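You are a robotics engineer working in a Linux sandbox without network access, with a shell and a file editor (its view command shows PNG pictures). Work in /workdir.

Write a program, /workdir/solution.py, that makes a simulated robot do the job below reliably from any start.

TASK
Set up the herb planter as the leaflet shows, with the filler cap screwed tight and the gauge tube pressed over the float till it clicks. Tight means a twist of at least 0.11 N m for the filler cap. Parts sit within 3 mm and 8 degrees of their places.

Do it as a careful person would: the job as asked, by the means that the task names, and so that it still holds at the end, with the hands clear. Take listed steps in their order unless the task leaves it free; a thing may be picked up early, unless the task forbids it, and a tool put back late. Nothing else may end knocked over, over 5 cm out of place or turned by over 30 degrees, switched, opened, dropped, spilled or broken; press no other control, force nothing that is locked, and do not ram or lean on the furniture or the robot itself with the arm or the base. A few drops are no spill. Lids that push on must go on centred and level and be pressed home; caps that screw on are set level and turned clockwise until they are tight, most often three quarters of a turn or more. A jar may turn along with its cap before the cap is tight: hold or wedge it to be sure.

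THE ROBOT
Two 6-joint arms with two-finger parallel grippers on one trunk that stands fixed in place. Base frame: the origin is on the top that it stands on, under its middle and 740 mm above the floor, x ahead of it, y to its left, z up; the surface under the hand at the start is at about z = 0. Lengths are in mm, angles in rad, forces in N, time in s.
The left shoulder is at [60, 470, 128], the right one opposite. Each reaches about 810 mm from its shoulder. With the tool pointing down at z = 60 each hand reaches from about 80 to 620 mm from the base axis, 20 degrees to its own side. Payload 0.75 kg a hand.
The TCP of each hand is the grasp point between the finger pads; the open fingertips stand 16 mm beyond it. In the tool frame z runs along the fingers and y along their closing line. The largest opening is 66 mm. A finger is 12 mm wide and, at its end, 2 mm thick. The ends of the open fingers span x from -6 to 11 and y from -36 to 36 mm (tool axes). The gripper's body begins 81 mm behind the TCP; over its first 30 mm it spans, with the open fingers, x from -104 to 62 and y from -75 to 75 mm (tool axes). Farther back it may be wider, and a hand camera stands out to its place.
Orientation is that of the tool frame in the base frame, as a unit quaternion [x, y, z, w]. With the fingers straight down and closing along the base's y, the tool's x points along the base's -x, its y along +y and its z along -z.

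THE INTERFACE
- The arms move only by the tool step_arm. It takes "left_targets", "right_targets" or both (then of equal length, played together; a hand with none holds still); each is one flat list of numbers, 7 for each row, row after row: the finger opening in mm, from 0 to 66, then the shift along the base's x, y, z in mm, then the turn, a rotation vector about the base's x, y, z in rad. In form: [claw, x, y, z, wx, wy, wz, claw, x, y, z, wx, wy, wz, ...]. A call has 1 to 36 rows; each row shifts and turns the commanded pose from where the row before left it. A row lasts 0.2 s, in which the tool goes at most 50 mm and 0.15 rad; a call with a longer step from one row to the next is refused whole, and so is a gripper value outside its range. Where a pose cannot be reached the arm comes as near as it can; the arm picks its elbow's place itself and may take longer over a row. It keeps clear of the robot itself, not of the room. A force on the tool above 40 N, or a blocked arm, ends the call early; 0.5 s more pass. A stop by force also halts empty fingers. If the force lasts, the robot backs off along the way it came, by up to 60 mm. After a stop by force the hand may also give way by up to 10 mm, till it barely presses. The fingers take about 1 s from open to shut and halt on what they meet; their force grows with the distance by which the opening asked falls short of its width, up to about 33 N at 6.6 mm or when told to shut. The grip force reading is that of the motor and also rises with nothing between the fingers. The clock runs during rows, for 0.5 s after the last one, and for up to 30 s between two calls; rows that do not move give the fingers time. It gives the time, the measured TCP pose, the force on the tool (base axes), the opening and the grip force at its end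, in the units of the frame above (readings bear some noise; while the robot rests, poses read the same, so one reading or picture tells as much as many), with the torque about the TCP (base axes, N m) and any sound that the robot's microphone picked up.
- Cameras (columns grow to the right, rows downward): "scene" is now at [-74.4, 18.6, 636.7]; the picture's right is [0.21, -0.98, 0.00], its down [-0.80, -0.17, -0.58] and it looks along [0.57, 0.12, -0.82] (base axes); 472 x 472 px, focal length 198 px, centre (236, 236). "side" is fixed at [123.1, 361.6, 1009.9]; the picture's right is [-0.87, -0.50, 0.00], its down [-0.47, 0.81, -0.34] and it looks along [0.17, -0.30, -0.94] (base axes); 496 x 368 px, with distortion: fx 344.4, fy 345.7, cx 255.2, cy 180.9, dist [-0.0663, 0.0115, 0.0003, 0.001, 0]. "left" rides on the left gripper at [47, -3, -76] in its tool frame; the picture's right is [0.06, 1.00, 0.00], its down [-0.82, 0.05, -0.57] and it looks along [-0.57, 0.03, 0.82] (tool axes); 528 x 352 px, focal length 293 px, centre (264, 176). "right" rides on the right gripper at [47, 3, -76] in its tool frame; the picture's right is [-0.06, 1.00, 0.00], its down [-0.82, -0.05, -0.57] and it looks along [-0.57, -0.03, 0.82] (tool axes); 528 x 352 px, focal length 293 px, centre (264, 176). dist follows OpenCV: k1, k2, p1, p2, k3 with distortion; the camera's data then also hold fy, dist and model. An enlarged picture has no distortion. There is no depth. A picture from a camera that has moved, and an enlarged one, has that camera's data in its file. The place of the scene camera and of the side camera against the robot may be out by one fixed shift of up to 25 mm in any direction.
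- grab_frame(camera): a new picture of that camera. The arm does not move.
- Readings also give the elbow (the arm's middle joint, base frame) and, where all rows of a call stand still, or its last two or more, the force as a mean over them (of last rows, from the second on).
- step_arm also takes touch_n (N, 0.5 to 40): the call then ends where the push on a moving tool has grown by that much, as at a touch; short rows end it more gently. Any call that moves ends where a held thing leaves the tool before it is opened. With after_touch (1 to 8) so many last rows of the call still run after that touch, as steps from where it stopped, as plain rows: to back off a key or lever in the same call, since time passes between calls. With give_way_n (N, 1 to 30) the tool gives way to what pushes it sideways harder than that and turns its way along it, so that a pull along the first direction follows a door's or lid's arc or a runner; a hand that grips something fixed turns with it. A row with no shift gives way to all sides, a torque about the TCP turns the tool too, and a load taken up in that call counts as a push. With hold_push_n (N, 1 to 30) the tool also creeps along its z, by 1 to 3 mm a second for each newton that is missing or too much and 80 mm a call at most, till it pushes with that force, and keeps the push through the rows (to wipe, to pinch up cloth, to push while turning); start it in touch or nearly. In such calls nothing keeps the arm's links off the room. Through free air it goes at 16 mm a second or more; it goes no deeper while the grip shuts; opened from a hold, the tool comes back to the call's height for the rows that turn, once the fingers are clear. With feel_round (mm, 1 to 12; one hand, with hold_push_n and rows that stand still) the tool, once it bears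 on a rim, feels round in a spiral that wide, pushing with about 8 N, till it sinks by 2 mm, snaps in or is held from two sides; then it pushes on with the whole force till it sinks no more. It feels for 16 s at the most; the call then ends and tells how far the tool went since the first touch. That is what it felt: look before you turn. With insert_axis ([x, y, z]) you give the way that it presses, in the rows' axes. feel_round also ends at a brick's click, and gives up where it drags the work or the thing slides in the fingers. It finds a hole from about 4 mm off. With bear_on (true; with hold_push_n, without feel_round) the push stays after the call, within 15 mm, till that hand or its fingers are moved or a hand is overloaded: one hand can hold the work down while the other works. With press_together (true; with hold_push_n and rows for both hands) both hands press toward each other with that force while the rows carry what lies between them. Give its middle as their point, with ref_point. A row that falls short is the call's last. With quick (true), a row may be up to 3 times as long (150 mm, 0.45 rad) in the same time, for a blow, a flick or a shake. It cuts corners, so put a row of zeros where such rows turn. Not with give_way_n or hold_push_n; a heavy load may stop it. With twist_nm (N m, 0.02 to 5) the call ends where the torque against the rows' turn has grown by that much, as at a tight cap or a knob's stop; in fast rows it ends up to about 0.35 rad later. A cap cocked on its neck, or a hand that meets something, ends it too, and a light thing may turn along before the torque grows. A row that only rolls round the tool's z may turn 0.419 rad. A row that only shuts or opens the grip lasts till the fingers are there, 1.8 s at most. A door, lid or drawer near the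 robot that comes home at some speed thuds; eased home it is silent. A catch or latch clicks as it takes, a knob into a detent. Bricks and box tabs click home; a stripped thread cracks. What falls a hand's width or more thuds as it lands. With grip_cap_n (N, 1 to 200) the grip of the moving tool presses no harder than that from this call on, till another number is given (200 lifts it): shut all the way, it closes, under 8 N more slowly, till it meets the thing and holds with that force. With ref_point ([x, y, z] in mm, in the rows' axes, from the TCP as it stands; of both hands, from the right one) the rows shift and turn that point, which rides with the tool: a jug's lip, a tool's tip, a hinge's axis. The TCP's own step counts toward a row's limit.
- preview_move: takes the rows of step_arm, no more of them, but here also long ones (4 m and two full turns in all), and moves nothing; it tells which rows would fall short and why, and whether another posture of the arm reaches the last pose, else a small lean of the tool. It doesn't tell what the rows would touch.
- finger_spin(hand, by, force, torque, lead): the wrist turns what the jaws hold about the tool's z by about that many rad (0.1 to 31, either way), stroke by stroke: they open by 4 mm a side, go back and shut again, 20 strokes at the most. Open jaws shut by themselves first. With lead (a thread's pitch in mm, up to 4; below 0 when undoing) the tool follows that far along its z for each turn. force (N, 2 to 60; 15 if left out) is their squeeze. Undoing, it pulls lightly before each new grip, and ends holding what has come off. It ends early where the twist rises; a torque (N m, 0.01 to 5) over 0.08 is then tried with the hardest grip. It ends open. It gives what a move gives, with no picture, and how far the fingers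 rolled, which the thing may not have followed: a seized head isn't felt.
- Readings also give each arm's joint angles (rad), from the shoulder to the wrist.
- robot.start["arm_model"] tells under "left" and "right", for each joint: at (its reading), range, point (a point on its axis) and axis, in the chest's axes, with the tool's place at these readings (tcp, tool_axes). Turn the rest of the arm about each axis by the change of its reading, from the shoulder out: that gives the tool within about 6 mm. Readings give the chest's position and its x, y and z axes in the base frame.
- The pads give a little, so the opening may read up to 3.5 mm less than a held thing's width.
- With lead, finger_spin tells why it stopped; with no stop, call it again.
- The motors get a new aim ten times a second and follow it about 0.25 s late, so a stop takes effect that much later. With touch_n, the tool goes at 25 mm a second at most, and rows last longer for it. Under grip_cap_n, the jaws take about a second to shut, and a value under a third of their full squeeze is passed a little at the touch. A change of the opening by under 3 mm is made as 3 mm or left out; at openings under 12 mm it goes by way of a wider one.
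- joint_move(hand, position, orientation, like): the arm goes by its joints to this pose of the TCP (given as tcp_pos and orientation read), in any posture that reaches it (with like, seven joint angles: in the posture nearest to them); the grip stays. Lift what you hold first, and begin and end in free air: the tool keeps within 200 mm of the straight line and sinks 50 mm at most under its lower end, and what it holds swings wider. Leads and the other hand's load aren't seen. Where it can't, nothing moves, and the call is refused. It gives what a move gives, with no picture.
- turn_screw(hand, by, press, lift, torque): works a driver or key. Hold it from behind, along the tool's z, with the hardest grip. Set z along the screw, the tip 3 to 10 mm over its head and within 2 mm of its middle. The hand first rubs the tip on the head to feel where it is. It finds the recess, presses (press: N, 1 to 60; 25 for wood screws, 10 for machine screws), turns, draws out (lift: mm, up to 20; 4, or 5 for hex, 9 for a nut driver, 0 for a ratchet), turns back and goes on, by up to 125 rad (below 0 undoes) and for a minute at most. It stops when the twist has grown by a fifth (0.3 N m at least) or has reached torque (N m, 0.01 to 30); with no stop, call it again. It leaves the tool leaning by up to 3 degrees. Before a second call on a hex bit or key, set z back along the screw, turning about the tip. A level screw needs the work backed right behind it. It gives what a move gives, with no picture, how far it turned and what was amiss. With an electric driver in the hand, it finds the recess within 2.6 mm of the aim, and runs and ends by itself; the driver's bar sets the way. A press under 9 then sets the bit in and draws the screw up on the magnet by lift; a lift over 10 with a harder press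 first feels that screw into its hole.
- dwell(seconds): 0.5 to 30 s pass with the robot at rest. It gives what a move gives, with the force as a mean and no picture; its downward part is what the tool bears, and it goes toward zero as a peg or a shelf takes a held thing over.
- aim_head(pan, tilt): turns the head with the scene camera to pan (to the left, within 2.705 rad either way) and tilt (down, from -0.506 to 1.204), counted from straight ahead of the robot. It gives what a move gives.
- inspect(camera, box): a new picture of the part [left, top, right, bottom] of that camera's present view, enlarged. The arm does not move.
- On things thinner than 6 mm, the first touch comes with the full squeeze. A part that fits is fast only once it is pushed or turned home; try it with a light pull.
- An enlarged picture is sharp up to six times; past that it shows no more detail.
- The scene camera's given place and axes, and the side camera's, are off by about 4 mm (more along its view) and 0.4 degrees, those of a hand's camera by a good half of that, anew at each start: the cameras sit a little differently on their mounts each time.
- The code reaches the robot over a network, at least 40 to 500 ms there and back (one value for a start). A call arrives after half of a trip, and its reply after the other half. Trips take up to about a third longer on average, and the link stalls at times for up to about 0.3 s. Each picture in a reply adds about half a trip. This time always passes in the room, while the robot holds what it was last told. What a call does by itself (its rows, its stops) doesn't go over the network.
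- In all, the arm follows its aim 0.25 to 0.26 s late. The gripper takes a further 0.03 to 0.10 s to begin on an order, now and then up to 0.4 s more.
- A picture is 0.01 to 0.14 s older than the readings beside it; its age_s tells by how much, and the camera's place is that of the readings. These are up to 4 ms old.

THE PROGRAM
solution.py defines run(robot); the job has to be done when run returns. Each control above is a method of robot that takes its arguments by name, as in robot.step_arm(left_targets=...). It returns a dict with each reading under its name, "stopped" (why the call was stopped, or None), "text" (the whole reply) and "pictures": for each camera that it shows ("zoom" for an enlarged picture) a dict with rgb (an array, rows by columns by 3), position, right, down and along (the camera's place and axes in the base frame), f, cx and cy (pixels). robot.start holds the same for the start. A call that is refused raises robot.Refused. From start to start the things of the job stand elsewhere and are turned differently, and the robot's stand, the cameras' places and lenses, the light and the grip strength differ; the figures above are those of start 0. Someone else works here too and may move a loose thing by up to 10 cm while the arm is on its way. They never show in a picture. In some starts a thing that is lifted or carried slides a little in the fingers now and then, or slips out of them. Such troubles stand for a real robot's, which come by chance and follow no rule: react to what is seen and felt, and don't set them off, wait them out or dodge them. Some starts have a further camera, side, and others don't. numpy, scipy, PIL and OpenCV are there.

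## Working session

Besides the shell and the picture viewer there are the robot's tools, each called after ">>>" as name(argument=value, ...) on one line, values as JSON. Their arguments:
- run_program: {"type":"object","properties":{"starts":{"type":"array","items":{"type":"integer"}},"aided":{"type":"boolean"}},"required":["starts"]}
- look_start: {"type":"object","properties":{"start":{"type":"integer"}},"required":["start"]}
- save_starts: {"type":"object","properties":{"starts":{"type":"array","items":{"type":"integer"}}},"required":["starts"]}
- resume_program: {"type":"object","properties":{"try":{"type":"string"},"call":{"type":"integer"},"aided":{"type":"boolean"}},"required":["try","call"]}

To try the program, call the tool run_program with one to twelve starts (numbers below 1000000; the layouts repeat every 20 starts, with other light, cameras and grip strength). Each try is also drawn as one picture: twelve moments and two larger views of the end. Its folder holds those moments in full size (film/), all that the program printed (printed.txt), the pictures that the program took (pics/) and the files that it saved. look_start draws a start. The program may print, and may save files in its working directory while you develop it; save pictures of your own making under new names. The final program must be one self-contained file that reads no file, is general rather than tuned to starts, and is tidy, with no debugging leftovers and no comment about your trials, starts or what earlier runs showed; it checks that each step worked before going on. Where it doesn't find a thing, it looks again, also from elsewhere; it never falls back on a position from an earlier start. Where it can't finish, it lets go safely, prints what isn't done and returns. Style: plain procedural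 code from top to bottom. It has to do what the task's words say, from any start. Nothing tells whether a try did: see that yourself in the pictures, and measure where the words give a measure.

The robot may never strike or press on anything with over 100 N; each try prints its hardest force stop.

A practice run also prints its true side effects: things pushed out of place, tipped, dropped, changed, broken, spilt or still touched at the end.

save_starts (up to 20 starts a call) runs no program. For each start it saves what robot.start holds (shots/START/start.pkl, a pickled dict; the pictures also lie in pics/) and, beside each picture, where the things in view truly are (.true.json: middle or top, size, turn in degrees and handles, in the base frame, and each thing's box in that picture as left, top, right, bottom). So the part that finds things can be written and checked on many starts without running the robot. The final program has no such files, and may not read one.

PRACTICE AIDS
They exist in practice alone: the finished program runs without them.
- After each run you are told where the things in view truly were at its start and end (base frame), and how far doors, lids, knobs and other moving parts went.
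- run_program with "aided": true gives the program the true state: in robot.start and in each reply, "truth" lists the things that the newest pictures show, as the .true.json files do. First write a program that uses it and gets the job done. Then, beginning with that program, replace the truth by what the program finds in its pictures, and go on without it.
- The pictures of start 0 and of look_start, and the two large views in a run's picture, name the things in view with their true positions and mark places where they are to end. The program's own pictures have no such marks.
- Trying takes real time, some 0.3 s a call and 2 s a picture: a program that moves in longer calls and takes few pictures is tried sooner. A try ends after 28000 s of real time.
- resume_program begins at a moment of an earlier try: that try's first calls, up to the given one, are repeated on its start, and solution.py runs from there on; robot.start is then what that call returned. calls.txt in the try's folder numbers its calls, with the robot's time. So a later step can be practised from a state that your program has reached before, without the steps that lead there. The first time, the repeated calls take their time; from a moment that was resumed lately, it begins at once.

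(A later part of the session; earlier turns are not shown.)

```bash
cd /workdir; cat dev/src/06* dev/src/07*
```

```text
# ---------------------------------------------------------------- finding things

def known_parts(world):
    return [thing for thing in world["things"].values() if "hold" in thing and thing["pose"] is not None]


def middle_of(world, thing):
    return apply(thing_pose(world, thing), UP * thing["height"] / 2)


def balance(world, view, fit):
    """Takes a camera's colour cast and brightness from the planter's white deck."""
    spots = np.array([(x, y, DECK) for x in range(-135, 90, 5) for y in (-48, 16)], float)
    colours = sample(view["rgb"].astype(np.float32), pixels(view, apply(fit["frame"], spots))[None])[0]
    world["white"][view["camera"]] = np.percentile(colours, 65, axis=0).astype(np.float32) / [165, 160, 150]
    view["cues"].clear()


def see(world, view, thing, slack=0.0):
    """Updates what is known from a thing's outline in a picture; tells whether it showed there."""
    camera = view["camera"]
    fit = fit_near(world, view, thing, slack)
    if not fit:
        return False
    if thing["kind"] == "planter" and camera not in world["white"]:
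        balance(world, view, fit)
    if absorb(world, camera, thing, fit, 30):
        return True
    if not borne_out(thing, fit, clearly=True) or thing["kind"] == "gripper":
        return False
    moved = 1.5 if thing["kind"] == "planter" and camera in HANDS else 5.0
    loosen(world, thing["slots"], moved * np.array([1, 1, 1, 0.02, 0.02, 0.02] if thing["on"] else [1, 1, 0, 0, 0, 0.01]))
    if camera in HANDS:
        loosen(world, world["arms"][camera]["slots"][OFFSET], [0.003] * 6)
    fit = fit_near(world, view, thing, slack)
    return bool(fit) and absorb(world, camera, thing, fit, 60)


def free_of_things(world, thing, places):
    """How much room a thing would have at each of these places on the table."""
    room = np.full(len(places), 1e3)
    for other in world["things"].values():
        if other is not thing and other["pose"] is not None and other["on"] is None:
            local = apply(inverse(thing_pose(world, other)), places)[:, :2]
            middle, half = FOOTPRINTS.get(other["kind"], (0, 0))
            distance = length(np.maximum(np.abs(local - middle) - half, 0))
            room = np.minimum(room, distance - (0 if other["kind"] in FOOTPRINTS else other["radius"]))
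    return room


def scan(world, view, thing, rests, middle, reach):
    """The fits of a thing, resting in one of these ways, within reach of a point on the table."""
    eye = camera_pose(world, view["camera"])
    step = 8.0 if thing["kind"] in FOOTPRINTS else 2.0
    cell = grid(np.eye(3)[:2], 25 * step, step)
    tried = []
    for place in grid(np.eye(3)[:2], reach + 25 * step, 50 * step) + [*middle[:2], 0]:
        shifts = cell[(free_of_things(world, thing, place + cell) > 3) & (np.abs((place + cell)[:, :2] - middle[:2]) < reach).all(1)]
        for rest in rests if len(shifts) else ():
            tried += slide(world, view, thing, inverse(eye) @ shifted(rest, place), shifts @ eye[:3, :3], step)
    axes = np.kron(np.eye(2), eye[:3, :3])
    prior = axes.T @ np.diag([3 * step, 3 * step, 8, 0.015, 0.015, 0.2]) ** 2 @ axes
    screens = screens_for(world, view["camera"], thing)
    reaches = (2.0 * step, 1.5 * step, step, 0.6 * step, 1.5, 0.8)
    fits = [fit_outline(world, view, thing, frame, prior, screens, reaches)
            for score, frame in sorted(tried, key=lambda pair: -pair[0])[:8] if score > 0.1]
    return [fit for fit in fits if fit and borne_out(thing, fit, clearly="hold" in thing)]


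def find(world, thing, tiles, level=None):
    """Searches pictures, each given with the middle and reach of its area, for a standing thing."""
    yaws = {"planter": range(0, 360, 9), "leaflet": range(-12, 13, 4), "marker": range(0, 180, 15)}
    sure = {"planter": 0.1, "leaflet": 3.0}.get(thing["kind"], 1.0)
    level, unsure = (TRAY_FLOOR / 2, TRAY_FLOOR / 2) if level is None else (level, 0.5 * sure)
    rests = [upright(level * UP, np.radians(yaw)) for yaw in yaws.get(thing["kind"], [0])]
    if thing["kind"] == "planter" and thing["pose"] is not None:
        rests = [rest for rest in rests if rest[:3, 0] @ thing["pose"][:3, 0] > 0.7]
    fits = [(fit, view) for view, middle, reach in tiles for fit in scan(world, view, thing, rests, middle, reach)]
    if not fits:
        return False
    fit, view = max(fits, key=lambda pair: pair[0]["support"] * pair[0]["count"])
    frame = camera_pose(world, view["camera"]) @ fit["frame"]
    assume(world, thing, None, upright([*frame[:2, 3], level], heading(frame[:3, 0])),
           [30, 30, unsure, 0.01 * sure, 0.01 * sure, 0.1 * (thing["kind"] in yaws)])
    if thing["kind"] == "planter" and view["camera"] not in world["white"]:
        balance(world, view, fit)
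    return absorb(world, view["camera"], thing, fit)


def scene_tiles(world, middles, reach):
    return [(take_view(world, "scene", [*middle[:2], 35], 1.3 * reach), np.array(middle), reach) for middle in middles]


def survey(world):
    """Finds the planter, the leaflet and the parts with the scene camera."""
    things = world["things"]
    for hand in HANDS:
        park(world, hand)
    if not find(world, things["planter"], scene_tiles(world, [(350, 80)], 260), 0):
        search(world, things["planter"])
    middle = thing_pose(world, things["planter"])[:2, 3]
    see(world, take_view(world, "scene", middle_of(world, things["planter"]), 170), things["planter"])
    find(world, things["leaflet"], [(take_view(world, "scene", [580, middle[1], 130], 380), [550, middle[1]], 190)], 0)
    tiles = scene_tiles(world, [(350, middle[1] + side) for side in (-420, -260, 240, 400)], 148)
    for thing in things.values():
        if "hold" in thing:
            find(world, thing, tiles, TRAY_FLOOR)
    world["tray spots"] = np.array([middle_of(world, thing) for thing in known_parts(world)])


def sight_pose(world, hand, eye, point, roll):
    """The tool pose that puts the hand's camera at eye, with the point in front of the fingertips."""
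    ray = (point - eye) / length(point - eye)
    axes = turn(roll * ray) @ tool_axes(heading(ray), np.arccos(-ray[2]) - 0.3)
    return within_reach(world["arms"][hand], pose(eye - axes @ world["arms"][hand]["mount"][:3, 3], axes))


def look_about(world, hand):
    """Fits all that stands in the hand's whole picture, and gives that picture."""
    view = take_view(world, hand)
    see(world, view, world["things"]["planter"], 0 if hand in world["white"] else 50)
    for thing in known_parts(world) if hand in world["white"] else ():
        if length(middle_of(world, thing) - tool_pose(world, hand)[:3, 3]) < 330:
            see(world, view, thing)
    return view


def calibrate(world, hand):
    """Learns an arm's errors by looking at the planter and the parts from several postures,
    and its camera's mount from the fingers, which alone stay sharp in the mean of these pictures."""
    shoulder, views = world["arms"][hand]["shoulder"], []
    planter = middle_of(world, world["things"]["planter"])
    parts = [middle_of(world, thing) for thing in known_parts(world)]
    tray = np.mean(sorted(parts + [planter], key=lambda place: length(place - shoulder))[:5], 0)
    for point, short, height, roll in ((planter, 200, 360, 0), (planter, 130, 330, 1.3), (planter, 190, 300, -1.3),
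                                       (tray, 60, 310, -1.3), (tray, 100, 290, 0), (tray, 30, 310, 1.3)):
        inward = (shoulder - point)[:2]
        eye = np.append(point[:2] + inward / length(inward) * max(short, length(inward) - 500), height)
        line(world, hand, sight_pose(world, hand, eye, point, roll))
        views.append(look_about(world, hand))
    park(world, hand)
    views.append(look_about(world, hand))
    see(world, dict(views[0], rgb=np.mean([view["rgb"] for view in views], 0), cues={}), gripper(world, hand))


def look_at(world, camera, thing, slack=0.0):
    radius = max(thing["radius"], thing["height"] / 2) + 18 + slack
    return see(world, take_view(world, camera, middle_of(world, thing), radius), thing, slack)


def look_all_round(world, thing, cameras=("scene", *HANDS)):
    """Looks at a thing at rest, and at the planter if it is on it; tells how many cameras saw it."""
    if thing["on"]:
        look_at(world, "scene", world["things"]["planter"], 8)
    seen = 0
    for camera in cameras:
        view = take_view(world, camera, middle_of(world, thing), 70)
        if thing["on"]:
            see(world, view, world["things"]["planter"])
        seen += see(world, view, thing)
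    return seen


def search(world, thing):
    """Looks for a thing anew: at its place, over the table with the scene camera, then with the hands."""
    level, reach = (0, 260) if thing["kind"] == "planter" else (None, 148)
    last = np.array([350, 80]) if thing["pose"] is None else middle_of(world, thing)[:2]
    areas = sorted(((x, y) for y in (450, 225, 0, -225, -400) for x in (230, 450)), key=lambda area: length(last - area))
    free = [hand for hand in HANDS if not held_by(world, hand)]
    for hand in free:
        park(world, hand)
    if thing["kind"] != "planter":
        assume(world, thing, "planter", seat_of(thing)["pose"], [4, 4, 3, 0.1, 0.1, 0.05])
        if look_all_round(world, thing) > 1:
            return
        assume(world, thing, None, upright([*last, 0], 0), np.zeros(6))
    if any(find(world, thing, scene_tiles(world, middles, reach), level) for middles in ([last], areas)):
        return
    for x, y in areas:
        hand = HANDS[y < 100]
        if hand in free:
            travel(world, hand, sight_pose(world, hand, np.array([x - 60, y, 330]), np.array([x, y, 0]), 0))
            found = find(world, thing, [(take_view(world, hand), np.array([x, y]), reach)], level)
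            park(world, hand)
            if found:
                return
    raise Trouble(f"the {thing['name']} is not to be seen")


# ---------------------------------------------------------------- choosing grips

def grip_pose(thing, yaw, tilt):
    """The tool's pose in a thing's axes when it grips that thing."""
    axes = tool_axes(yaw, tilt)
    lowest = min(axes[2] @ (-3, 0, FINGERTIP), axes[2] @ (7, 0, FINGERTIP + 1))
    return pose([*-axes[:2] @ PAD, thing["hold"] - lowest], axes)


def grip_width(thing, grip):
    return 37.0 if thing["kind"] == "marker" and abs(grip[0, 1]) > 0.7 else thing["width"]


def obstacles(world, thing, near):
    """Points on all that a hand has to stay clear of, near a place, while it handles a thing."""
    others = [other for other in world["things"].values() if other is not thing and other["pose"] is not None]
    points = [apply(thing_pose(world, other), np.vstack([part["corners"] for part in other["pieces"]])[::2])
              for other in others]
    points = np.vstack(points + [lathe((50, 40), *((25, z) for z in range(80, 400, 40)))[::4]])
    return points[length((points - near)[:, :2]) < 230]


def strain(world, hand, frames, solids, points):
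    """How near a hand comes to its limits or to obstacles at these poses; infinite where it can't be."""
    arm, worst = world["arms"][hand], 0.0
    corners = np.vstack([solid["corners"] for solid in solids[:1] + solids[2:4] + solids[5:]])
    for frame in frames:
        joints = backward(arm, frame) - world["state"][arm["slots"][OFFSET]]
        room = min(joint_room(arm, joints), 2.9 - abs(joints[5]))
        if room < 0.1:
            return np.inf
        local = apply(inverse(frame), points)
        clear = min((local @ solid["planes"][:, :3].T + solid["planes"][:, 3]).max(1).min(initial=40) for solid in solids)
        clear = min(clear, apply(frame, corners)[:, 2].min() - 20)
        if clear < 1:
            return np.inf
        worst = max(worst, 0.2 / min(room, 0.6) + 5 / min(clear, 15) + 0.1 * abs(joints[5]))
    return worst


def backed_off(frame, distance):
    return shifted(frame, -distance * frame[:3, 2])


def seat_of(thing):
    """A part's place on the planter."""
    words = thing["name"].split()
    if thing["kind"] in ("pot", "marker"):
        place = BAYS[COLOURS.index(words[0])], SLOT_Y if thing["kind"] == "marker" else HOLE_Y
    elif thing["kind"] == "cloche":
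        place = BAYS[int(words[1]) - 1], HOLE_Y
    else:
        place = NECK if thing["kind"] == "cap" else COLLAR
    return dict(on="planter", holder=False, pose=pose([*place, thing["rest"]]))


def rise_of(thing, seat):
    """How far over a seat a thing has to come before it goes down."""
    return thing["entry"] - thing["rest"] if seat["on"] == "planter" else 15.0 * seat["holder"]


def seat_pose(world, seat, yaw=0.0):
    frame = seat["pose"] @ upright((0, 0, 0), yaw)
    return thing_pose(world, world["things"]["planter"]) @ frame if seat["on"] == "planter" else frame


def best_turn(world, hand, thing, grip, seat):
    """The least strain with which a thing, gripped so, is set on a seat, and its turn there."""
    points = obstacles(world, thing, seat_pose(world, seat)[:3, 3])
    points = points[points[:, 2] > (DECK + 1 if seat["on"] == "planter" else 0)]
    solids = gripper_shape(grip_width(thing, grip) + 10)
    options = []
    for yaw in np.radians(range(0, 360, 180 if thing["kind"] == "marker" else 15)):
        frame = seat_pose(world, seat, yaw) @ grip
        over = shifted(frame, (rise_of(thing, seat) + 12) * UP)
        high = raised(world, hand, over, length(grip[:3, 3]))
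        frames = [over, frame, high]
        if thing["kind"] == "cap" and seat["on"]:
            frames += [seat_pose(world, seat, yaw - turned) @ grip for turned in np.linspace(0, STROKE, 5)]
        options.append((strain(world, hand, frames, solids, points) + length(gap(high, over)[:2]) / 15, yaw))
    return min(options)


def plan_carry(world, thing, hand, seat, frame):
    """The least strain with which a hand brings a thing from a pose to a seat, and the grip for it.
    A grip like one that has been tried there counts for more."""
    points = obstacles(world, thing, frame[:3, 3])
    points = points[points[:, 2] > (DECK + 1 if thing["on"] == "planter" else 0)]
    best = np.inf, None
    for tilt in (0.0,) if thing["kind"] == "cap" else (0.0, 0.15, 0.3, 0.45, 0.6):
        for yaw in np.radians(range(0, 360, 90 if thing["kind"] == "marker" else 15)):
            grip = grip_pose(thing, yaw, tilt)
            if yaw == 0 or thing["kind"] == "marker":
                placing = best_turn(world, hand, thing, grip, seat)[0] + 6 * (tilt - 0.1) ** 2
                placing += 0.5 * (grip_width(thing, grip) != thing["width"])
                solids = gripper_shape(min(grip_width(thing, grip) + 22, OPEN))
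            if placing < best[0]:
                frames = [shifted(frame @ grip, 45 * UP), frame @ grip, backed_off(frame @ grip, 55)]
                cost = placing + strain(world, hand, frames, solids, points)
                cost += sum(length(gap(tried, frames[1]) * [1, 1, 1, 100, 100, 100]) < 60 for tried in thing["grips"])
                best = (cost, grip) if cost < best[0] else best
    return best


def free_spot(world, thing):
    """A seat on the bare table that both hands reach."""
    spots = grid(np.eye(3)[:2], 200, 10) + [300, 0, 0]
    room = np.minimum(free_of_things(world, thing, spots) - 65, length(spots) - 175)
    room = np.minimum(room, length((spots[:, None] - world["tray spots"])[..., :2]).min(1) - 120)
    reach = np.max([length(spots - arm["shoulder"]) for arm in world["arms"].values()], 0)
    return dict(on=None, holder=False, pose=pose(spots[np.argmin(reach - 10 * np.minimum(room, 0))]))


def plan_route(world, thing, seat):
    """Hand, grip and seat of the next carry: straight to the seat, or to where the other hand takes over."""
    frame, spot = thing_pose(world, thing), free_spot(world, thing)
    routes = [(*plan_carry(world, thing, hand, seat, frame), hand, seat) for hand in HANDS]
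    if thing["kind"] != "marker" and min(route[0] for route in routes) > 3.0:
        for hand, other in (HANDS, HANDS[::-1]):
            cost, grip = plan_carry(world, thing, hand, spot, frame)
            if cost < np.inf:
                routes.append((cost + plan_carry(world, thing, other, seat, spot["pose"])[0], grip, hand, spot))
    cost, grip, hand, seat = min(routes, key=lambda route: route[0])
    if cost == np.inf:
        raise Trouble("no grip brings it to its place")
    return hand, grip, seat
```

```bash
cd /workdir; cat dev/src/08*; cat dev/log.py; cat dev/ed.py; cat dev/st.py
```

```text
# ---------------------------------------------------------------- picking and placing

def other_hand(hand):
    return HANDS[hand == "left"]


def holds(world, hand, thing):
    return -4 < world["arms"][hand]["opening"] - thing["gripped"] < 2.5


def check_grip(world, hand, thing):
    if not holds(world, hand, thing):
        raise Trouble("it is not in the fingers")


def grasp(world, hand, thing, grip):
    """Goes to a thing, looking at it on the way down, and shuts the fingers on it."""
    arm = world["arms"][hand]
    park(world, other_hand(hand))
    arm["grip"], thing["gripped"] = OPEN, grip_width(thing, grip)
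    thing["grips"].append(thing_pose(world, thing) @ grip)
    travel(world, hand, backed_off(thing_pose(world, thing) @ grip, 55))
    for distance, within in ((27, 2.5), (0, 1.5), (0, 1.3)):
        if not look_at(world, hand, thing, 8 if distance else 2):
            raise Trouble("it is not where it was")
        arm["grip"] = min(thing["gripped"] + 22, OPEN)
        settle(world, hand, backed_off(thing_pose(world, thing) @ grip, distance), within=within)
    held = inverse(tool_pose(world, hand)) @ thing_pose(world, thing)
    held[1, 3] -= apply(held, thing["hold"] * UP)[1]
    thing.setdefault("came from", dict(on=None, holder=thing["in_holder"], pose=thing_pose(world, thing)))
    set_grip(world, hand, 0, thing["force"])
    check_grip(world, hand, thing)
    assume(world, thing, hand, held, [0.8, 0.8, 0.6, 0.015, 0.02, 0.015])
    thing["in_holder"] = False


def lift(world, hand, thing):
    thing["turned"] = 0.0
    line(world, hand, shifted(tool_pose(world, hand), 30 * UP), pace=8)
    check_grip(world, hand, thing)
    look_at(world, hand, thing)


def may_have_slid(world, thing, slide, swing):
    """Adds the doubt of a thing sliding between the pads and swinging about them."""
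    swinging = np.append(np.cross([0, 1, 0], own_pose(world, thing)[:3, 3] - PAD), [0, 1, 0])
    loosen(world, thing["slots"], np.c_[slide * np.eye(6)[:, [0, 2]], swing * swinging])


def may_have_touched(world, hand, distance):
    """Adds the doubt of the light planter having moved, and of the arm having bent, at a touch."""
    loosen(world, world["things"]["planter"]["slots"], distance * np.array([1, 1, 0, 0, 0, 0.007]))
    loosen(world, world["arms"][hand]["slots"][PLAY], [0.002] * 6)


def watch(world, hand, thing, seat, cameras):
    """Looks at a held thing over its seat; tells whether the seat is still where it was."""
    planter, there, held = world["things"]["planter"], seat["on"] is None, False
    check_grip(world, hand, thing)
    may_have_slid(world, thing, 0.3, 0.01)
    for camera in cameras:
        there |= bool(seat["on"]) and camera != hand and look_at(world, camera, planter, 8)
        view = take_view(world, camera, thing_pose(world, thing)[:3, 3] + 15 * UP, 60 if camera == hand else 70)
        there |= bool(seat["on"]) and see(world, view, planter)
        held |= see(world, view, thing, 0 if camera == hand else 3)
    if not held:
        may_have_slid(world, thing, 3, 0.1)
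        for camera in cameras:
            look_at(world, camera, thing)
    return there


def over_seat(world, thing, seat):
    """How far a thing's foot is beside a seat, and how far above it."""
    off = thing_pose(world, thing)[:3, 3] - seat_pose(world, seat)[:3, 3]
    return length(off[:2]), off[2]


def seated(world, thing, seat):
    beside, above = over_seat(world, thing, seat)
    deep_enough = min(0.65 * (thing["rim"] - thing["rest"]), 3.5) if seat["on"] else 7
    level_enough = 0.22 if seat["on"] and thing["kind"] == "tube" else 0.13
    return thing["fast"] or (beside < 5 and above < deep_enough and lean(thing_pose(world, thing)) < level_enough)


def feel_for(world, hand, thing, seat):
    """Feels round for the opening with a thing that bears on its rim, and looks where it has got to."""
    relax(world, hand)
    play(world, hand, [], hold_push_n=4, feel_round=4, insert_axis=[0, 0, -1])
    may_have_touched(world, hand, 2.0)
    may_have_slid(world, thing, 2.0, 0.03 + lean(thing_pose(world, thing)))
    watch(world, hand, thing, seat, ["scene", other_hand(hand), hand])


def place(world, hand, thing, seat):
    """Brings a held thing over a seat and lowers it; tells whether it has come to rest there."""
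    cost, yaw = best_turn(world, hand, thing, inverse(own_pose(world, thing)), seat)
    if cost == np.inf:
        raise Trouble("the hand can't set it down as it is held")
    rise, others = rise_of(thing, seat), ["scene", other_hand(hand)]
    rim = thing["rim"] - thing["rest"] if seat["on"] else rise

    def over(height):
        return shifted(seat_pose(world, seat, yaw), height * UP) @ inverse(own_pose(world, thing))

    def hover(height):
        settle(world, hand, over(height), own_pose(world, thing)[:3, 3], 1.5)
        return watch(world, hand, thing, seat, [hand]) or watch(world, hand, thing, seat, others)

    travel(world, hand, aloft(world, hand, over(rise + 14)))
    if seat["on"] and not any(look_at(world, camera, world["things"]["planter"], 8) for camera in others):
        search(world, world["things"]["planter"])
        return False
    line(world, hand, over(rise + 14))
    if not watch(world, hand, thing, seat, others + [hand]) or (rise > rim and not hover(rise + 6)):
        return False
    for _ in range(4):
        if not hover(max(rim, min(rise, 20)) + 6):
            return False
        if seat["on"] and thing["kind"] == "cap" and np.pi - lean(own_pose(world, thing)) > 0.08:
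            raise Trouble("it sits askew in the fingers")
        for height in [rim - 5, -1] if rim > 6 else [-1]:
            line(world, hand, over(height), pace=4, trust=0)
            if over_seat(world, thing, seat)[1] > rim - 1.5:
                break
        may_have_touched(world, hand, 0.7)
        watch(world, hand, thing, seat, [other_hand(hand), hand])
        if rim and not seated(world, thing, seat) and over_seat(world, thing, seat)[0] < 2.5:
            feel_for(world, hand, thing, seat)
        if seated(world, thing, seat):
            return True
        relax(world, hand)
        line(world, hand, shifted(tool_pose(world, hand), max(rim + 6 - over_seat(world, thing, seat)[1], 6) * UP), pace=8)
    hover(rise + 14)
    return False


def release(world, hand, thing, seat):
    """Opens the fingers, backs off and looks how the thing has come to rest."""
    frame = thing_pose(world, thing)
    if seat["on"]:
        frame = inverse(thing_pose(world, world["things"]["planter"])) @ frame
    foot = seat["pose"][:3, 3] if seat["on"] else [*frame[:2, 3], seat["pose"][2, 3]]
    relax(world, hand)
    set_grip(world, hand, world["arms"][hand]["opening"] + 12)
    doubt = [1.5, 1.5, 2, 0.03, 0.03, 0.03] if seat["on"] else [2, 2, 0.7, 0.008, 0.008, 0.03]
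    assume(world, thing, seat["on"], upright(foot, heading(frame[:3, 0])), doubt)
    thing["in_holder"] = seat["holder"]
    line(world, hand, backed_off(tool_pose(world, hand), 50), pace=12)
    set_grip(world, hand, OPEN)
    may_have_touched(world, hand, 0.7)
    if not look_all_round(world, thing, (hand, other_hand(hand), "scene") if seat["on"] else (hand,)):
        raise Trouble("it did not stay where it was set")


def screw_tight(world, hand, cap, seat):
    """Turns the cap clockwise, stroke by stroke, till the twist tells that it is tight."""
    arm, planter = world["arms"][hand], world["things"]["planter"]
    relax(world, hand)
    grip = grip_pose(cap, heading(-(inverse(thing_pose(world, planter)) @ tool_pose(world, hand))[:3, 0]), 0)
    assume(world, cap, "planter", seat["pose"], [1, 1, 3, 0.02, 0.02, 0])
    for _ in range(16):
        stopped = command(world, "finger_spin", hand=hand, by=STROKE, force=15, torque=TWIST, lead=LEAD)
        tight = "torque asked for" in str(stopped)
        cap["turned"] += world["reply"]["fingers rolled"]
        cap["fast"] = tight and cap["turned"] > 1.5 * np.pi
        if tight and not cap["fast"]:
            command(world, "finger_spin", hand=hand, by=-cap["turned"] - STROKE, force=15, lead=-LEAD)
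            cap["turned"] = 0.0
        seat["pose"][2, 3] = max(cap["rest"] - LEAD * cap["turned"] / (2 * np.pi), DECK + 1)
        let_be(arm)
        arm["grip"] = cap["width"] + 16
        may_have_touched(world, hand, 1.5)
        for camera in ("scene", other_hand(hand)):
            look_at(world, camera, planter, 10)
        if stopped:
            return
        settle(world, hand, seat_pose(world, seat) @ grip, within=1.5)


def press_home(world, hand, tube, seat):
    """Presses the tube down, righting it and pressing harder each time, till it clicks."""
    arm = world["arms"][hand]
    relax(world, hand)
    set_grip(world, hand, 0)
    for force in (4, 4, 10, 16, 21, 25, 28, 30, 30, 30, 30, 30):
        if tube["fast"]:
            return
        may_have_touched(world, hand, 0.7)
        watch(world, hand, tube, seat, [other_hand(hand), hand])
        frame = thing_pose(world, tube)
        righted = nudged(frame, np.append([0, 0, 0], np.cross(frame[:3, 2], UP))) @ inverse(own_pose(world, tube))
        push = np.clip(arm["push"] + force - world["reply"][hand + "_wrist_force"][2], force / 2, arm["push"] + 9)
        drive(world, hand, [arm["goal"] + joints_for(world, hand, righted) - arm["joints"]], push)


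def done(world, thing):
    if thing["kind"] in ("cap", "tube"):
        return thing["fast"]
    return thing["on"] == "planter" and seated(world, thing, seat_of(thing))


def carry(world, thing):
    """One carry of a part: to its place, or to the table where the other hand takes over."""
    hand, grip, seat = plan_route(world, thing, seat_of(thing))
    grasp(world, hand, thing, grip)
    if not seated(world, thing, seat) or thing["turned"] > 6 * np.pi:
        lift(world, hand, thing)
        if not any(place(world, hand, thing, seat) for _ in range(8)):
            raise Trouble("it does not go down into its place")
    if seat["on"] and thing["kind"] == "cap":
        screw_tight(world, hand, thing, seat)
    if seat["on"] and thing["kind"] == "tube":
        press_home(world, hand, thing, seat)
    release(world, hand, thing, seat)


def put_down(world, hand, thing):
    """Lets go of a held thing where it stands safely."""
    seat = seat_of(thing)
    if not seated(world, thing, seat):
        seat = thing["came from"] if thing["kind"] == "marker" else free_spot(world, thing)
        if not any(place(world, hand, thing, seat) for _ in range(4)):
            raise Trouble("it can't be set down")
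    release(world, hand, thing, seat)


def free_hands(world):
    """Sets down what a hand still holds, and takes both hands aside."""
    for hand in HANDS:
        arm, thing = world["arms"][hand], held_by(world, hand)
        if thing and holds(world, hand, thing):
            put_down(world, hand, thing)
        elif thing:
            assume(world, thing, None, upright([*middle_of(world, thing)[:2], 0], 0), [30, 30, 3, 0, 0, 0])
        if not arm["parked"]:
            set_grip(world, hand, arm["opening"] + 12)
            park(world, hand)


def install(world, thing):
    """Brings a part to its place; where a step fails, finds it anew and tries again."""
    lost = thing["pose"] is None or thing["on"] is not None
    for _ in range(10):
        try:
            if lost:
                free_hands(world)
                if not thing["fast"]:
                    search(world, thing)
            if done(world, thing):
                return
            carry(world, thing)
            lost = False
        except Trouble as trouble:
            print(f"{thing['name']}: {trouble}")
            lost = True
    raise Trouble(f"the {thing['name']} does not get into its place")


def still_in_place(world, thing):
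    """Looks whether a loose part that nothing covers still sits in its place."""
    if thing["kind"] not in ("marker", "cloche"):
        return True
    loosen(world, thing["slots"], [2, 2, 2, 0.05, 0.05, 0.03])
    return look_all_round(world, thing) > 0 and done(world, thing)


def run(robot):
    world = new_world(robot)
    parts = [world["things"][name] for name in STEPS]
    to_do = list(parts)
    try:
        survey(world)
        for hand in HANDS:
            calibrate(world, hand)
        for _ in range(3):
            while to_do:
                install(world, to_do[0])
                to_do.pop(0)
            free_hands(world)
            to_do = [part for part in parts if not still_in_place(world, part)]
            if not to_do:
                return
    except Trouble as trouble:
        print(trouble)
    print("Not done:", ", ".join(part["name"] for part in to_do))
    try:
        free_hands(world)
    except Trouble as trouble:
        print("The hands are not clear:", trouble)


# ---- dev only: logging
import pickle, traceback
class Logger:
    def __init__(s, robot):
        s.robot, s.start, s.Refused, s.log, s.truth = robot, robot.start, robot.Refused, [], []
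    def __getattr__(s, name):
        def call(**k):
            try:
                r = getattr(s.robot, name)(**k)
            except s.robot.Refused as e:
                s.log.append((name, k, str(e))); note("\n%d REFUSED %s" % (len(s.log), e)); raise
            s.log.append((name, k, dict(r, pictures={c: {a: b for a, b in p.items() if a != "rgb"} for c, p in r.get("pictures", {}).items()})))
            s.truth = r.get("truth") or s.truth
            if "camera" in k: note("\n%d %s:" % (len(s.log), k["camera"][0]))
            elif r.get("heard") or r.get("stopped") or "feel_round" in k: note("\n%d !! %s %s %s" % (len(s.log), "feel" * ("feel_round" in k), r.get("heard") or "", (r.get("stopped") or "")[:70]))
            return r
        return call
TRACE = []
note = TRACE.append
LOG = []
FITS = []
def wrap_dev():
    g = globals(); osee, ofit, oseated, oprint = see, fit_outline, seated, print
    def fit2(*a, **k): FITS.append(ofit(*a, **k)); return FITS[-1]
    def see2(w, v, t, *a, **k):
        FITS.clear(); f0 = inverse(camera_pose(w, v["camera"])) @ thing_pose(w, t); ok = osee(w, v, t, *a, **k); P = thing_pose(w, t); f1 = inverse(camera_pose(w, v["camera"])) @ P
        if any(FITS) or t["on"]:
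            note(" %s%s %s %.1f" % ("" if ok else "NO ", t["name"].replace(" marker", "M").replace(" pot", "P").replace("planter", "pl"), "/".join("-" if f is None else "%.2f s%.0f" % (f["support"], f.get("surprise", -1)) for f in FITS), length(f1[:3, 3] - f0[:3, 3])))
            if "hold" in t and ok:
                note(" z%.1f l%.1f" % (P[2, 3], np.degrees(lean(P))))
                loc = apply(inverse(thing_pose(w, w["things"]["planter"])), P[:3, 3]) - seat_of(t)["pose"][:3, 3]
                if length(loc[:2]) < 50: note(" at(%.1f %.1f)" % tuple(loc[:2]))
                c = [x for x in LOG[0].truth if x["name"].endswith(t["kind"])]; m = middle_of(w, t)
                if c: x = min(c, key=lambda x: length(m - x["centre"])); note(" err(%.0f %.0f %.0f) t%s" % (*(m - x["centre"]), x.get("tilt")))
            note(" |")
        return ok
    def seated2(w, t, seat):
        ok = oseated(w, t, seat); o = over_seat(w, t, seat)
        if o[0] < 40: note("\n%d == %s %s %s beside %.1f above %.1f lean %.1f" % (len(LOG[0].log), t["name"], t["on"], "IN" if ok else "OUT", *o, np.degrees(lean(thing_pose(w, t)))))
        return ok
    def tag(name):
        f = g[name]
        def call(w, *a):
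            note("\n%d ## %s %s" % (len(LOG[0].log), name, " ".join(x if isinstance(x, str) else x.get("name", str(x.get("on"))) for x in a if isinstance(x, (str, dict))))); return f(w, *a)
        g[name] = call
    def print2(*a): note("\n%d >> %s" % (len(LOG[0].log), " ".join(map(str, a)))); oprint(*a)
    g.update(fit_outline=fit2, see=see2, seated=seated2, print=print2)
    for name in ("grasp", "place", "release", "search", "press_home", "screw_tight"): tag(name)
job = run
def run(robot):
    L = Logger(robot); LOG.append(L); wrap_dev()
    try:
        job(L)
    except Exception:
        print(traceback.format_exc())
    open("trace.txt", "w").write("".join(TRACE) + "\n")
    pickle.dump(dict(start=robot.start, log=L.log), open("log.pkl", "wb"))
def sub(f,a,b,n=1):
    import glob; p=glob.glob('/workdir/dev/src/%02d_*.py'%f)[0]; s=open(p).read(); assert s.count(a)>=1,(f,a); open(p,'w').write(s.replace(a,b) if n==0 else s.replace(a,b,n))
def func(f,name,text):
    """replaces a top-level function (text may be empty)"""
    import glob,re; p=glob.glob('/workdir/dev/src/%02d_*.py'%f)[0]; s=open(p).read()
    a=s.index('def %s('%name); m=re.search(r'\n\n\n(?=\S|\Z)|\n\Z',s[a:]); b=a+m.end()
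    open(p,'w').write(s[:a]+(text.strip('\n')+m.group() if text else '')+s[b:])
"""st.py RUN: per try, placements that needed more than one descent or a feel"""
import sys,glob,re,collections
for d in sorted(glob.glob('/workdir/runs/%03d_*'%int(sys.argv[1]))):
    P=collections.Counter(); F=collections.Counter(); cur=None; ho=0; big=0
    for l in open(d+'/trace.txt'):
        m=re.match(r'\d+ ## place \w+ (.*) (\w+)',l)
        if m: cur=m[1].replace(' marker','M').replace(' pot','P').replace('cloche ','cl'); P[cur]+=m[2]=='planter'; ho+=m[2]!='planter'
        if '!! feel' in l: F[cur]+=1
        big+=len(re.findall(r' s(?:[6-9]\d|\d{3,})\b',l))
    print(d.split('start')[1],'table',ho,'surprises',big,' '.join('%s:%d/%d'%(k,P[k],F[k]) for k in P if P[k]>1 or F[k]))
```

```bash
cd /workdir; cat dev/rp.py; echo ------; cat dev/tools.py; echo ------; cat dev/show.py; echo -----; cat dev/evf.py; echo ----; cat dev/evp.py; echo ---; cat dev/mkp.py; echo; cat dev/mkf.py
```

```text
"""rp.py rundir from to [calls to draw, e.g. 80:cap 82:planter] ; env SRC=solution.py replays the current code"""
from tools import *
import os
d=sys.argv[1]; d=d if d.startswith('runs') else 'runs/%03d_start%s'%(int(d.split('_')[0]),d.split('_')[1])
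want=[(int(a.split(':')[0]),(a+':').split(':')[1]) for a in sys.argv[4:]]
ns,w,recs=replay(d,os.environ.get('SRC'),rng=(int(sys.argv[2]),int(sys.argv[3])),stop=max([int(sys.argv[3])]+[n for n,_ in want]))
for r in recs: r['world']['robot']=None
pickle.dump(recs,open('/tmp/last.pkl','wb'))
------
import os; os.environ['OMP_NUM_THREADS']=os.environ['OPENBLAS_NUM_THREADS']='1'
import sys,pickle,json,glob,re; sys.path.insert(0,'/workdir/dev')
import numpy as np, cv2
import core; from core import *
from mont import mont
if os.path.exists('/tmp/m.png'): os.remove('/tmp/m.png')
np.set_printoptions(precision=2,suppress=True,linewidth=200)
class Fake:
    def __init__(s,start): s.start=start
def mkview(pic,cam): return dict(pic,camera=cam,cues={})
def draw(world,view,items,scale=2,gain=1.3):
    im=cv2.resize(np.clip(view['rgb'][:,:,::-1]*gain,0,255).astype('u1'),None,fx=scale,fy=scale,interpolation=cv2.INTER_CUBIC)
    for thing,frame in items:
        tr=outline(view,thing,frame,screens_for(world,view['camera'],thing))
        if not tr: continue
        off,st,_,sc=edges_near(world,view,tr,frame,.8); good=(st>.35)&(np.abs(off)<1.5*sc+.3)
        for u,g in zip(pixels(view,apply(frame,np.vstack([t[1] for t in tr]))),good):
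            cv2.circle(im,tuple(int(v) for v in((u+.5)*scale-.5)*16),int(10*scale),(0,255,0) if g else (255,0,255),-1,cv2.LINE_AA,4)
    return im
def shapefit(make,G,obs,its=6,sd=3.):
    """obs: dicts(world,view,thing,frame,prior,arg,screens); make(G,arg)->pieces"""
    K=list(G); G0=dict(G)
    for o in obs: o.setdefault('f0',o['frame'])
    for it in range(its):
        H=np.eye(len(K))/sd**2; b=H@np.array([G0[k]-G[k] for k in K]); cache={}; sup=[]; groups={}
        for o in obs:
            a=o.get('arg')
            if a not in cache: cache[a]=[make(G,a)]+[make({**G,k:G[k]+.02},a) for k in K]
            th=dict(o['thing'],pieces=cache[a][0]); F=o['frame']; v=o['view']
            tr=outline(v,th,F,o['screens'])
            if not tr: continue
            P=np.vstack([t[1] for t in tr]); N=np.vstack([t[2] for t in tr]); eye=inverse(F)[:3,3]
            full=[np.vstack([piece_outline(p,F,eye)[0] for p in ps if p['cue']]) for ps in cache[a]]
            idx=np.argmin(length(P[:,None]-full[0]),1); u=pixels(v,apply(F,P))
            Jg=np.array([((pixels(v,apply(F,f[idx]))-u)*N).sum(1)/.02 for f in full[1:]]).T
            reach=[2.5,2,1.5,1.2,.8][min(it,4)]
            off,st,rates,sc=edges_near(o['world'],v,tr,F,reach); sg=sc
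            w=np.clip(2*st-.6,0,1)/(1+(off/(sg*reach*2))**2)**2/sg**2*(np.abs(Jg).max(1)<4*v['f']/apply(F,P)[:,2])
            Jc=np.c_[rates[:,:6],Jg]; A=Jc.T@(Jc*w[:,None]); y=Jc.T@(w*off); sup.append(np.mean((st>.35)&(np.abs(off)<1.5*sg))); o['sup']=sup[-1]
            g=o.get('group',id(o))
            if g not in groups:
                S=np.linalg.inv(o['prior']); A[:6,:6]+=S; y[:6]-=S@gap(F,o['f0']); groups[g]=[[o],A,y]
            else: groups[g][0].append(o); groups[g][1]+=A; groups[g][2]+=y
        for _,A,y in groups.values():
            X=A[6:,:6]@np.linalg.inv(A[:6,:6]); H+=A[6:,6:]-X@A[:6,6:]; b+=y[6:]-X@y[:6]
        x=np.linalg.solve(H,b)
        for os_,A,y in groups.values():
            F=nudged(os_[0]['frame'],np.linalg.solve(A[:6,:6],y[:6]-A[:6,6:]@x))
            for o in os_: o['frame']=F
        for k,d in zip(K,x): G[k]+=d
    s=np.sqrt(np.diag(np.linalg.inv(H)))
    print(len(sup),'support',np.round(np.mean(sup),2),' '.join(f'{k}={G[k]:.2f}({e:.2f})' for k,e in zip(K,s)))
    return G
def loadpic(path):
    j=json.load(open(path.replace('.png','.json'))); j['rgb']=cv2.imread(path)[:,:,::-1].copy(); return j
def truths(s):
    out={}
    for f in glob.glob(f'/workdir/shots/{s}/pics/*.true.json'):
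        T=json.load(open(f)); T=T['things'] if isinstance(T,dict) else T
        for t in T: out[(t['name'],*t['centre'])]=t
    return list(out.values())
def errs(w,T):
    out=[]
    for n,t in w['things'].items():
        if t['pose'] is None: out.append(n+' MISSING'); continue
        c=[x for x in T if x['name'].endswith(t['kind']) and (n.split()[0] not in COLOURS or n.split()[0] in x['name'])]
        if c:
            m=middle_of(w,t); x=min(c,key=lambda x:length(m-x['centre'])); out.append('%s %s'%(n,'%.0f,%.0f,%.1f'%(*(m-x['centre'])[:2],thing_pose(w,t)[2,3])))
    return '; '.join(out)
def overlay(w,v,scale=1,gain=1.3):
    return draw(w,v,[(t,seen_from(w,v['camera'],t,w['state'])[0]) for t in w['things'].values() if t['pose'] is not None],scale,gain)
class End(BaseException): pass
class Replay:
    class Refused(Exception): pass
    def __init__(s,d):
        D=pickle.load(open(d+'/log.pkl','rb')); s.start,s.log,s.d,s.n=D['start'],D['log'],d,0
        s.files=[f for f in sorted(glob.glob(d+'/pics/*.png'),key=lambda f:int(f.split('/')[-1].split('_')[0])) if '/000_' not in f]; s.truth={}; s.skips=0
    def __getattr__(s,name):
        def call(**k):
            if s.n<len(s.log) and name=='step_arm' and s.log[s.n][0]!=name and s.skips<40:
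                s.skips+=1; return dict(s.world['reply'],stopped=None)
            while s.n<len(s.log) and name!='step_arm' and s.log[s.n][0]=='step_arm' and s.skips<40:
                s.skips+=1; take_readings(s.world,s.log[s.n][2]); s.n+=1
            if s.n>=len(s.log) or s.log[s.n][0]!=name: raise End(f'diverged at {s.n} {name} of {len(s.log)}')
            r=s.log[s.n][2]; s.n+=1
            if isinstance(r,str): raise s.Refused(r)
            r=dict(r,pictures={c:dict(p,file=s.files[0],rgb=cv2.imread(s.files.pop(0))[:,:,::-1].copy()) for c,p in r['pictures'].items()})
            if r.get('truth'): s.truth=r['truth']
            return r
        return call
def replay(d,src=None,quiet=False,rng=(0,1e9),stop=None):
    """re-runs a try's program on its log; returns ns, world, records (one per see)"""
    import copy
    code=open(src or d+'/solution.py').read().split('# ---- dev only: logging')[0]; ns={}; exec(code,ns); R=Replay(d); recs=[]; W=[]; R.log=R.log[:stop]
    on=lambda: not quiet and rng[0]<=R.n<=rng[1]
    ofit,osee,onew=ns['fit_near'],ns['see'],ns['new_world']; fits=[]; last=[None]
    def new_world(r): W.append(onew(r)); R.world=W[0]; return W[0]
    def fit_near(*a,**k): fits.append(ofit(*a,**k)); return fits[-1]
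    def see(w,v,t,*a,**k):
        fits.clear(); c=v['camera']; pre=dict(state=w['state'].copy(),cov=w['cov'].copy() if 'hold' in t else None,slack=(a+(k.get('slack',0),))[0]); f0=ns['seen_from'](w,c,t,w['state'])[0]; ok=osee(w,v,t,*a,**k); f1=ns['seen_from'](w,c,t,w['state'])[0]
        snap=dict(w,state=w['state'].copy(),cov=None,white=dict(w['white']),things={n:dict(x) for n,x in w['things'].items()},arms={n:dict(x) for n,x in w['arms'].items()})
        recs.append(dict(n=R.n,world=snap,view=dict(v,cues={}),thing=dict(t),frame=f1,before=f0,ok=ok,fit=fits[-1] if fits else None,truth=R.truth,pre=pre))
        if on() and (any(fits) or t['on'] or 'zoom' in v['file']):
            if last[0]!=v['file']: print('\n%d %s:'%(R.n,c),end=''); last[0]=v['file']
            print(' %s%s %s %.1fmm |'%('' if ok else 'NO ',t['name'].replace(' marker','M').replace(' pot','P'),'/'.join('-' if f is None else '%.2f s%.0f'%(f['support'],f.get('surprise',-1)) for f in fits),length(f1[:3,3]-f0[:3,3])),end='')
            if 'hold' in t and ('zoom' in v['file'] or t['on']):
                c=[x for x in R.truth if x['name'].endswith(t['kind'])]; m=ns['middle_of'](w,t); P=ns['thing_pose'](w,t); print(' z%.1f l%.1f'%(P[2,3],np.degrees(lean(P))),end='')
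                loc=apply(inverse(ns['thing_pose'](w,w['things']['planter'])),P[:3,3])
                if abs(loc[0])<150 and abs(loc[1])<60: print(' at',loc[:2].round(1),end='')
                if c: x=min(c,key=lambda x:length(m-x['centre'])); print(' err',(m-x['centre']).round(1),'tilt',x.get('tilt'),end='')
        return ok
    ns.update(new_world=new_world,fit_near=fit_near,see=see,print=lambda *a,**k: on() and print('\n%d>>'%R.n,*a,end=''))
    try: ns['run'](R)
    except End as e: print('\nEND',e)
    if not quiet or R.skips: print('\nskips',R.skips)
    return ns,W[0],recs
def recpic(r,scale=1,gain=1.3,key='frame'):
    im=draw(r['world'],r['view'],[(r['thing'],r[key])],scale,gain); r['view']['cues'].clear()
    cv2.putText(im,'%d %s %s'%(r['n'],r['view']['camera'],r['ok']),(3,15),0,.5,(0,255,255),1); return im

def rundir(d): return d if d.startswith('runs') else '/workdir/runs/%03d_start%s'%(int(d.split('_')[0]),d.split('_')[1])
def load_ds(names,kinds=None):
    out=[]
    for n in names:
        for r in pickle.load(open(f'/workdir/ds/{n}.pkl','rb')):
            if kinds and r['thing']['kind'] not in kinds: continue
            r['run']=n; out.append(r)
    return out
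_sh={}
def fresh(r):
    """world, view, thing of a record, with the current shapes"""
    w=dict(r['world'],state=r['pre']['state'].copy(),cov=r['pre']['cov'].copy()); w['things']={}
    for n,t in r['world']['things'].items():
        if n not in _sh: _sh[n]=shape(t['kind'],n.split()[0])
        w['things'][n]=dict(t,**KINDS[t['kind']],pieces=_sh[n])
    v=dict(r['view'],cues={},rgb=cv2.imread(r['view']['file'])[:,:,::-1].copy())
    return w,v,w['things'][r['thing']['name']]
------
"""show.py cols scale call.. : overlays from the last rp.py"""
from tools import *
import os
recs=pickle.load(open('/tmp/last.pkl','rb')); ims=[]
for a in sys.argv[3:]:
    rs=[r for r in recs if r['n']==int(a.rstrip('r'))]; r=rs[-1]
    im=draw(r['world'],r['view'],[] if a[-1]=='r' else [(x['thing'],x['frame']) for x in rs],float(sys.argv[2]),1.3); r['view']['cues'].clear()
    cv2.putText(im,'%s %s'%(a,r['view']['camera']),(3,15),0,.5,(0,255,255),1); ims.append(im)
mont(ims,int(sys.argv[1]),'/tmp/m.png')
-----
"""evf.py kinds ['code']: scene search on the survey tiles: best true and best false fit"""
from tools import *
from multiprocessing import Pool
kinds=sys.argv[1].split(',')
exec((sys.argv[2:] or [''])[0])
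F=[]; of=core.fit_outline
def f2(*a,**k): F.append((of(*a,**k),a[1])); return F[-1][0]
core.fit_outline=f2
def one(f):
    w,V,T=pickle.load(open(f,'rb')); out=[]; m=thing_pose(w,w['things']['planter'])[:2,3]
    for n,t in w['things'].items():
        t.update(KINDS[t['kind']],pieces=shape(t['kind'],n.split()[0]))
    for n,t in w['things'].items():
        if t['kind'] not in kinds: continue
        F.clear(); P=thing_pose(w,t)[:3,3]; t['in_holder']=t['kind'] in('marker','float','tube')
        rests=[upright(2.5*UP,np.radians(y)) for y in (range(-120,-59,15) if t['kind']=='marker' else [0])]
        for v,s in zip(V,(-420,-260,240,400)): scan(w,v,t,rests,np.array([350,m[1]+s]),148)
        G=[(length(apply(camera_pose(w,'scene'),x['frame'][:3,3])[:2]-P[:2])<14,x['support']*x['count'],x['support'],x['count']) for x,v in F if x and x['count']>18]
        out.append((t['kind'],f[5:-4],max([g[1:] for g in G if g[0]]+[(0,0,0)]),max([g[1:] for g in G if not g[0]]+[(0,0,0)])))
    return out
if __name__=='__main__':
    R=sum(Pool(2).map(one,sorted(glob.glob('ds/f_*.pkl'))),[])
    for k in kinds:
        r=[x for x in R if x[0]==k]
        print(k,'need',KINDS[k]['need'],'true',*['%s=%.2f/%d'%(x[1],*x[2][1:]) for x in sorted(r,key=lambda x:x[2][1])[:5]],'med %.2f'%np.median([x[2][1] for x in r]))
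        print('   false',*['%s=%.2f/%d'%(x[1],*x[3][1:]) for x in sorted(r,key=lambda x:-x[3][1])[:5]],'wins',[x[1] for x in r if x[3][0]>.8*x[2][0]])
----
"""evp.py 'code'..: planter fits from a shifted prior; counts wrong locks"""
from tools import *
from multiprocessing import Pool
R=[]
for f in sorted(glob.glob('ds/p_*.pkl')):
    for r in pickle.load(open(f,'rb')): r['run']=f[5:-4]; R.append(r)
core.borne_out=lambda *a,**k: True
def one(i):
    r=R[i]; n=len(r['world']['state']); r['pre']=dict(state=r['world']['state'],cov=np.zeros((n,n))); w,v,t=fresh(r); rng=np.random.default_rng(i); c=v['camera']
    loosen(w,t['slots'],[1.5,1.5,.5,.003,.003,.01]); w['state'][t['slots']]+=rng.normal(size=6)*[2,2,0,0,0,.01]
    f=core.fit_near(w,v,t,8); key=('scene' if c=='scene' else 'far' if w['arms'][c]['parked'] else 'near')
    if not f: return key,0,0,r['run']+':%d'%r['n']
    P=np.vstack([x[1] for x in outline(v,t,r['frame'],screens_for(w,c,t))])
    return key,f['support'],length(apply(f['frame'],P)-apply(r['frame'],P)).mean(),r['run']+':%d'%r['n']
if __name__=='__main__':
    for code in sys.argv[1:]:
        print('#',code[:150]); exec(code); import tools; tools._sh.clear()
        with Pool(2) as p: O=p.map(one,range(len(R)))
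        for k in ('scene','far','near'):
            o=[x for x in O if x[0]==k]; s=np.array([x[1] for x in o]); e=np.array([x[2] for x in o])
            print(k,len(o),'support q2 %.2f q10 %.2f med %.2f'%tuple(np.percentile(s,[2,10,50])),'err med %.2f >1.5: %d >3: %d'%(np.median(e),(e>1.5).sum(),(e>3).sum()),*['%s=%.2f/%.0f'%(x[3],x[1],x[2]) for x in sorted(o,key=lambda x:-x[2])[:4]])
---
"""mkp.py RUN..: planter looks as a test set; also the part looks (ds.py)"""
from tools import *
for n in sys.argv[1:]:
    ns,w,recs=replay(rundir(n),quiet=True); P=[];out=[]
    for r in recs:
        r['world'].update(robot=None,reply=None,lens={c:{k:v for k,v in p.items() if k!='rgb'} for c,p in r['world']['lens'].items()}); r['view'].pop('rgb')
        if r['thing']['kind']=='planter' and r['ok'] and r['fit']['surprise']<15: P.append(r)
        if 'hold' in r['thing'] and ('zoom' in r['view']['file'] or r['thing']['on'] or r['pre']['slack']): out.append(r)
    pickle.dump(P[:8]+P[8::5],open(f'ds/p_{n}.pkl','wb')); pickle.dump(out,open(f'ds/{n}.pkl','wb')); print(n,len(P),len(out))

"""mkf.py RUN..: saves the survey tiles with the world after calibration (ds/f_RUN.pkl)"""
from tools import *
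for n in sys.argv[1:]:
    d=rundir(n); ns,w,recs=replay(d,quiet=True,stop=37); R=Replay(d); k=0; V=[]; T={}
    for i,(name,a,r) in enumerate(R.log[:37]):
        for x in r.get('truth') or []:
            if not any(y['name']==x['name'] and length(np.subtract(y['centre'],x['centre']))<20 for y in T.values()): T[len(T)]=x
        for c,p in r['pictures'].items():
            if a['camera']=='scene': V.append(dict(p,rgb=cv2.imread(R.files[k])[:,:,::-1].copy(),camera='scene',cues={}))
            k+=1
    w.update(robot=None,reply=None); pickle.dump((w,V[-4:],list(T.values())),open(f'ds/f_{n}.pkl','wb')); print(n,len(V),len(T),[t['name'] for t in w['things'].values() if t['pose'] is None])
```

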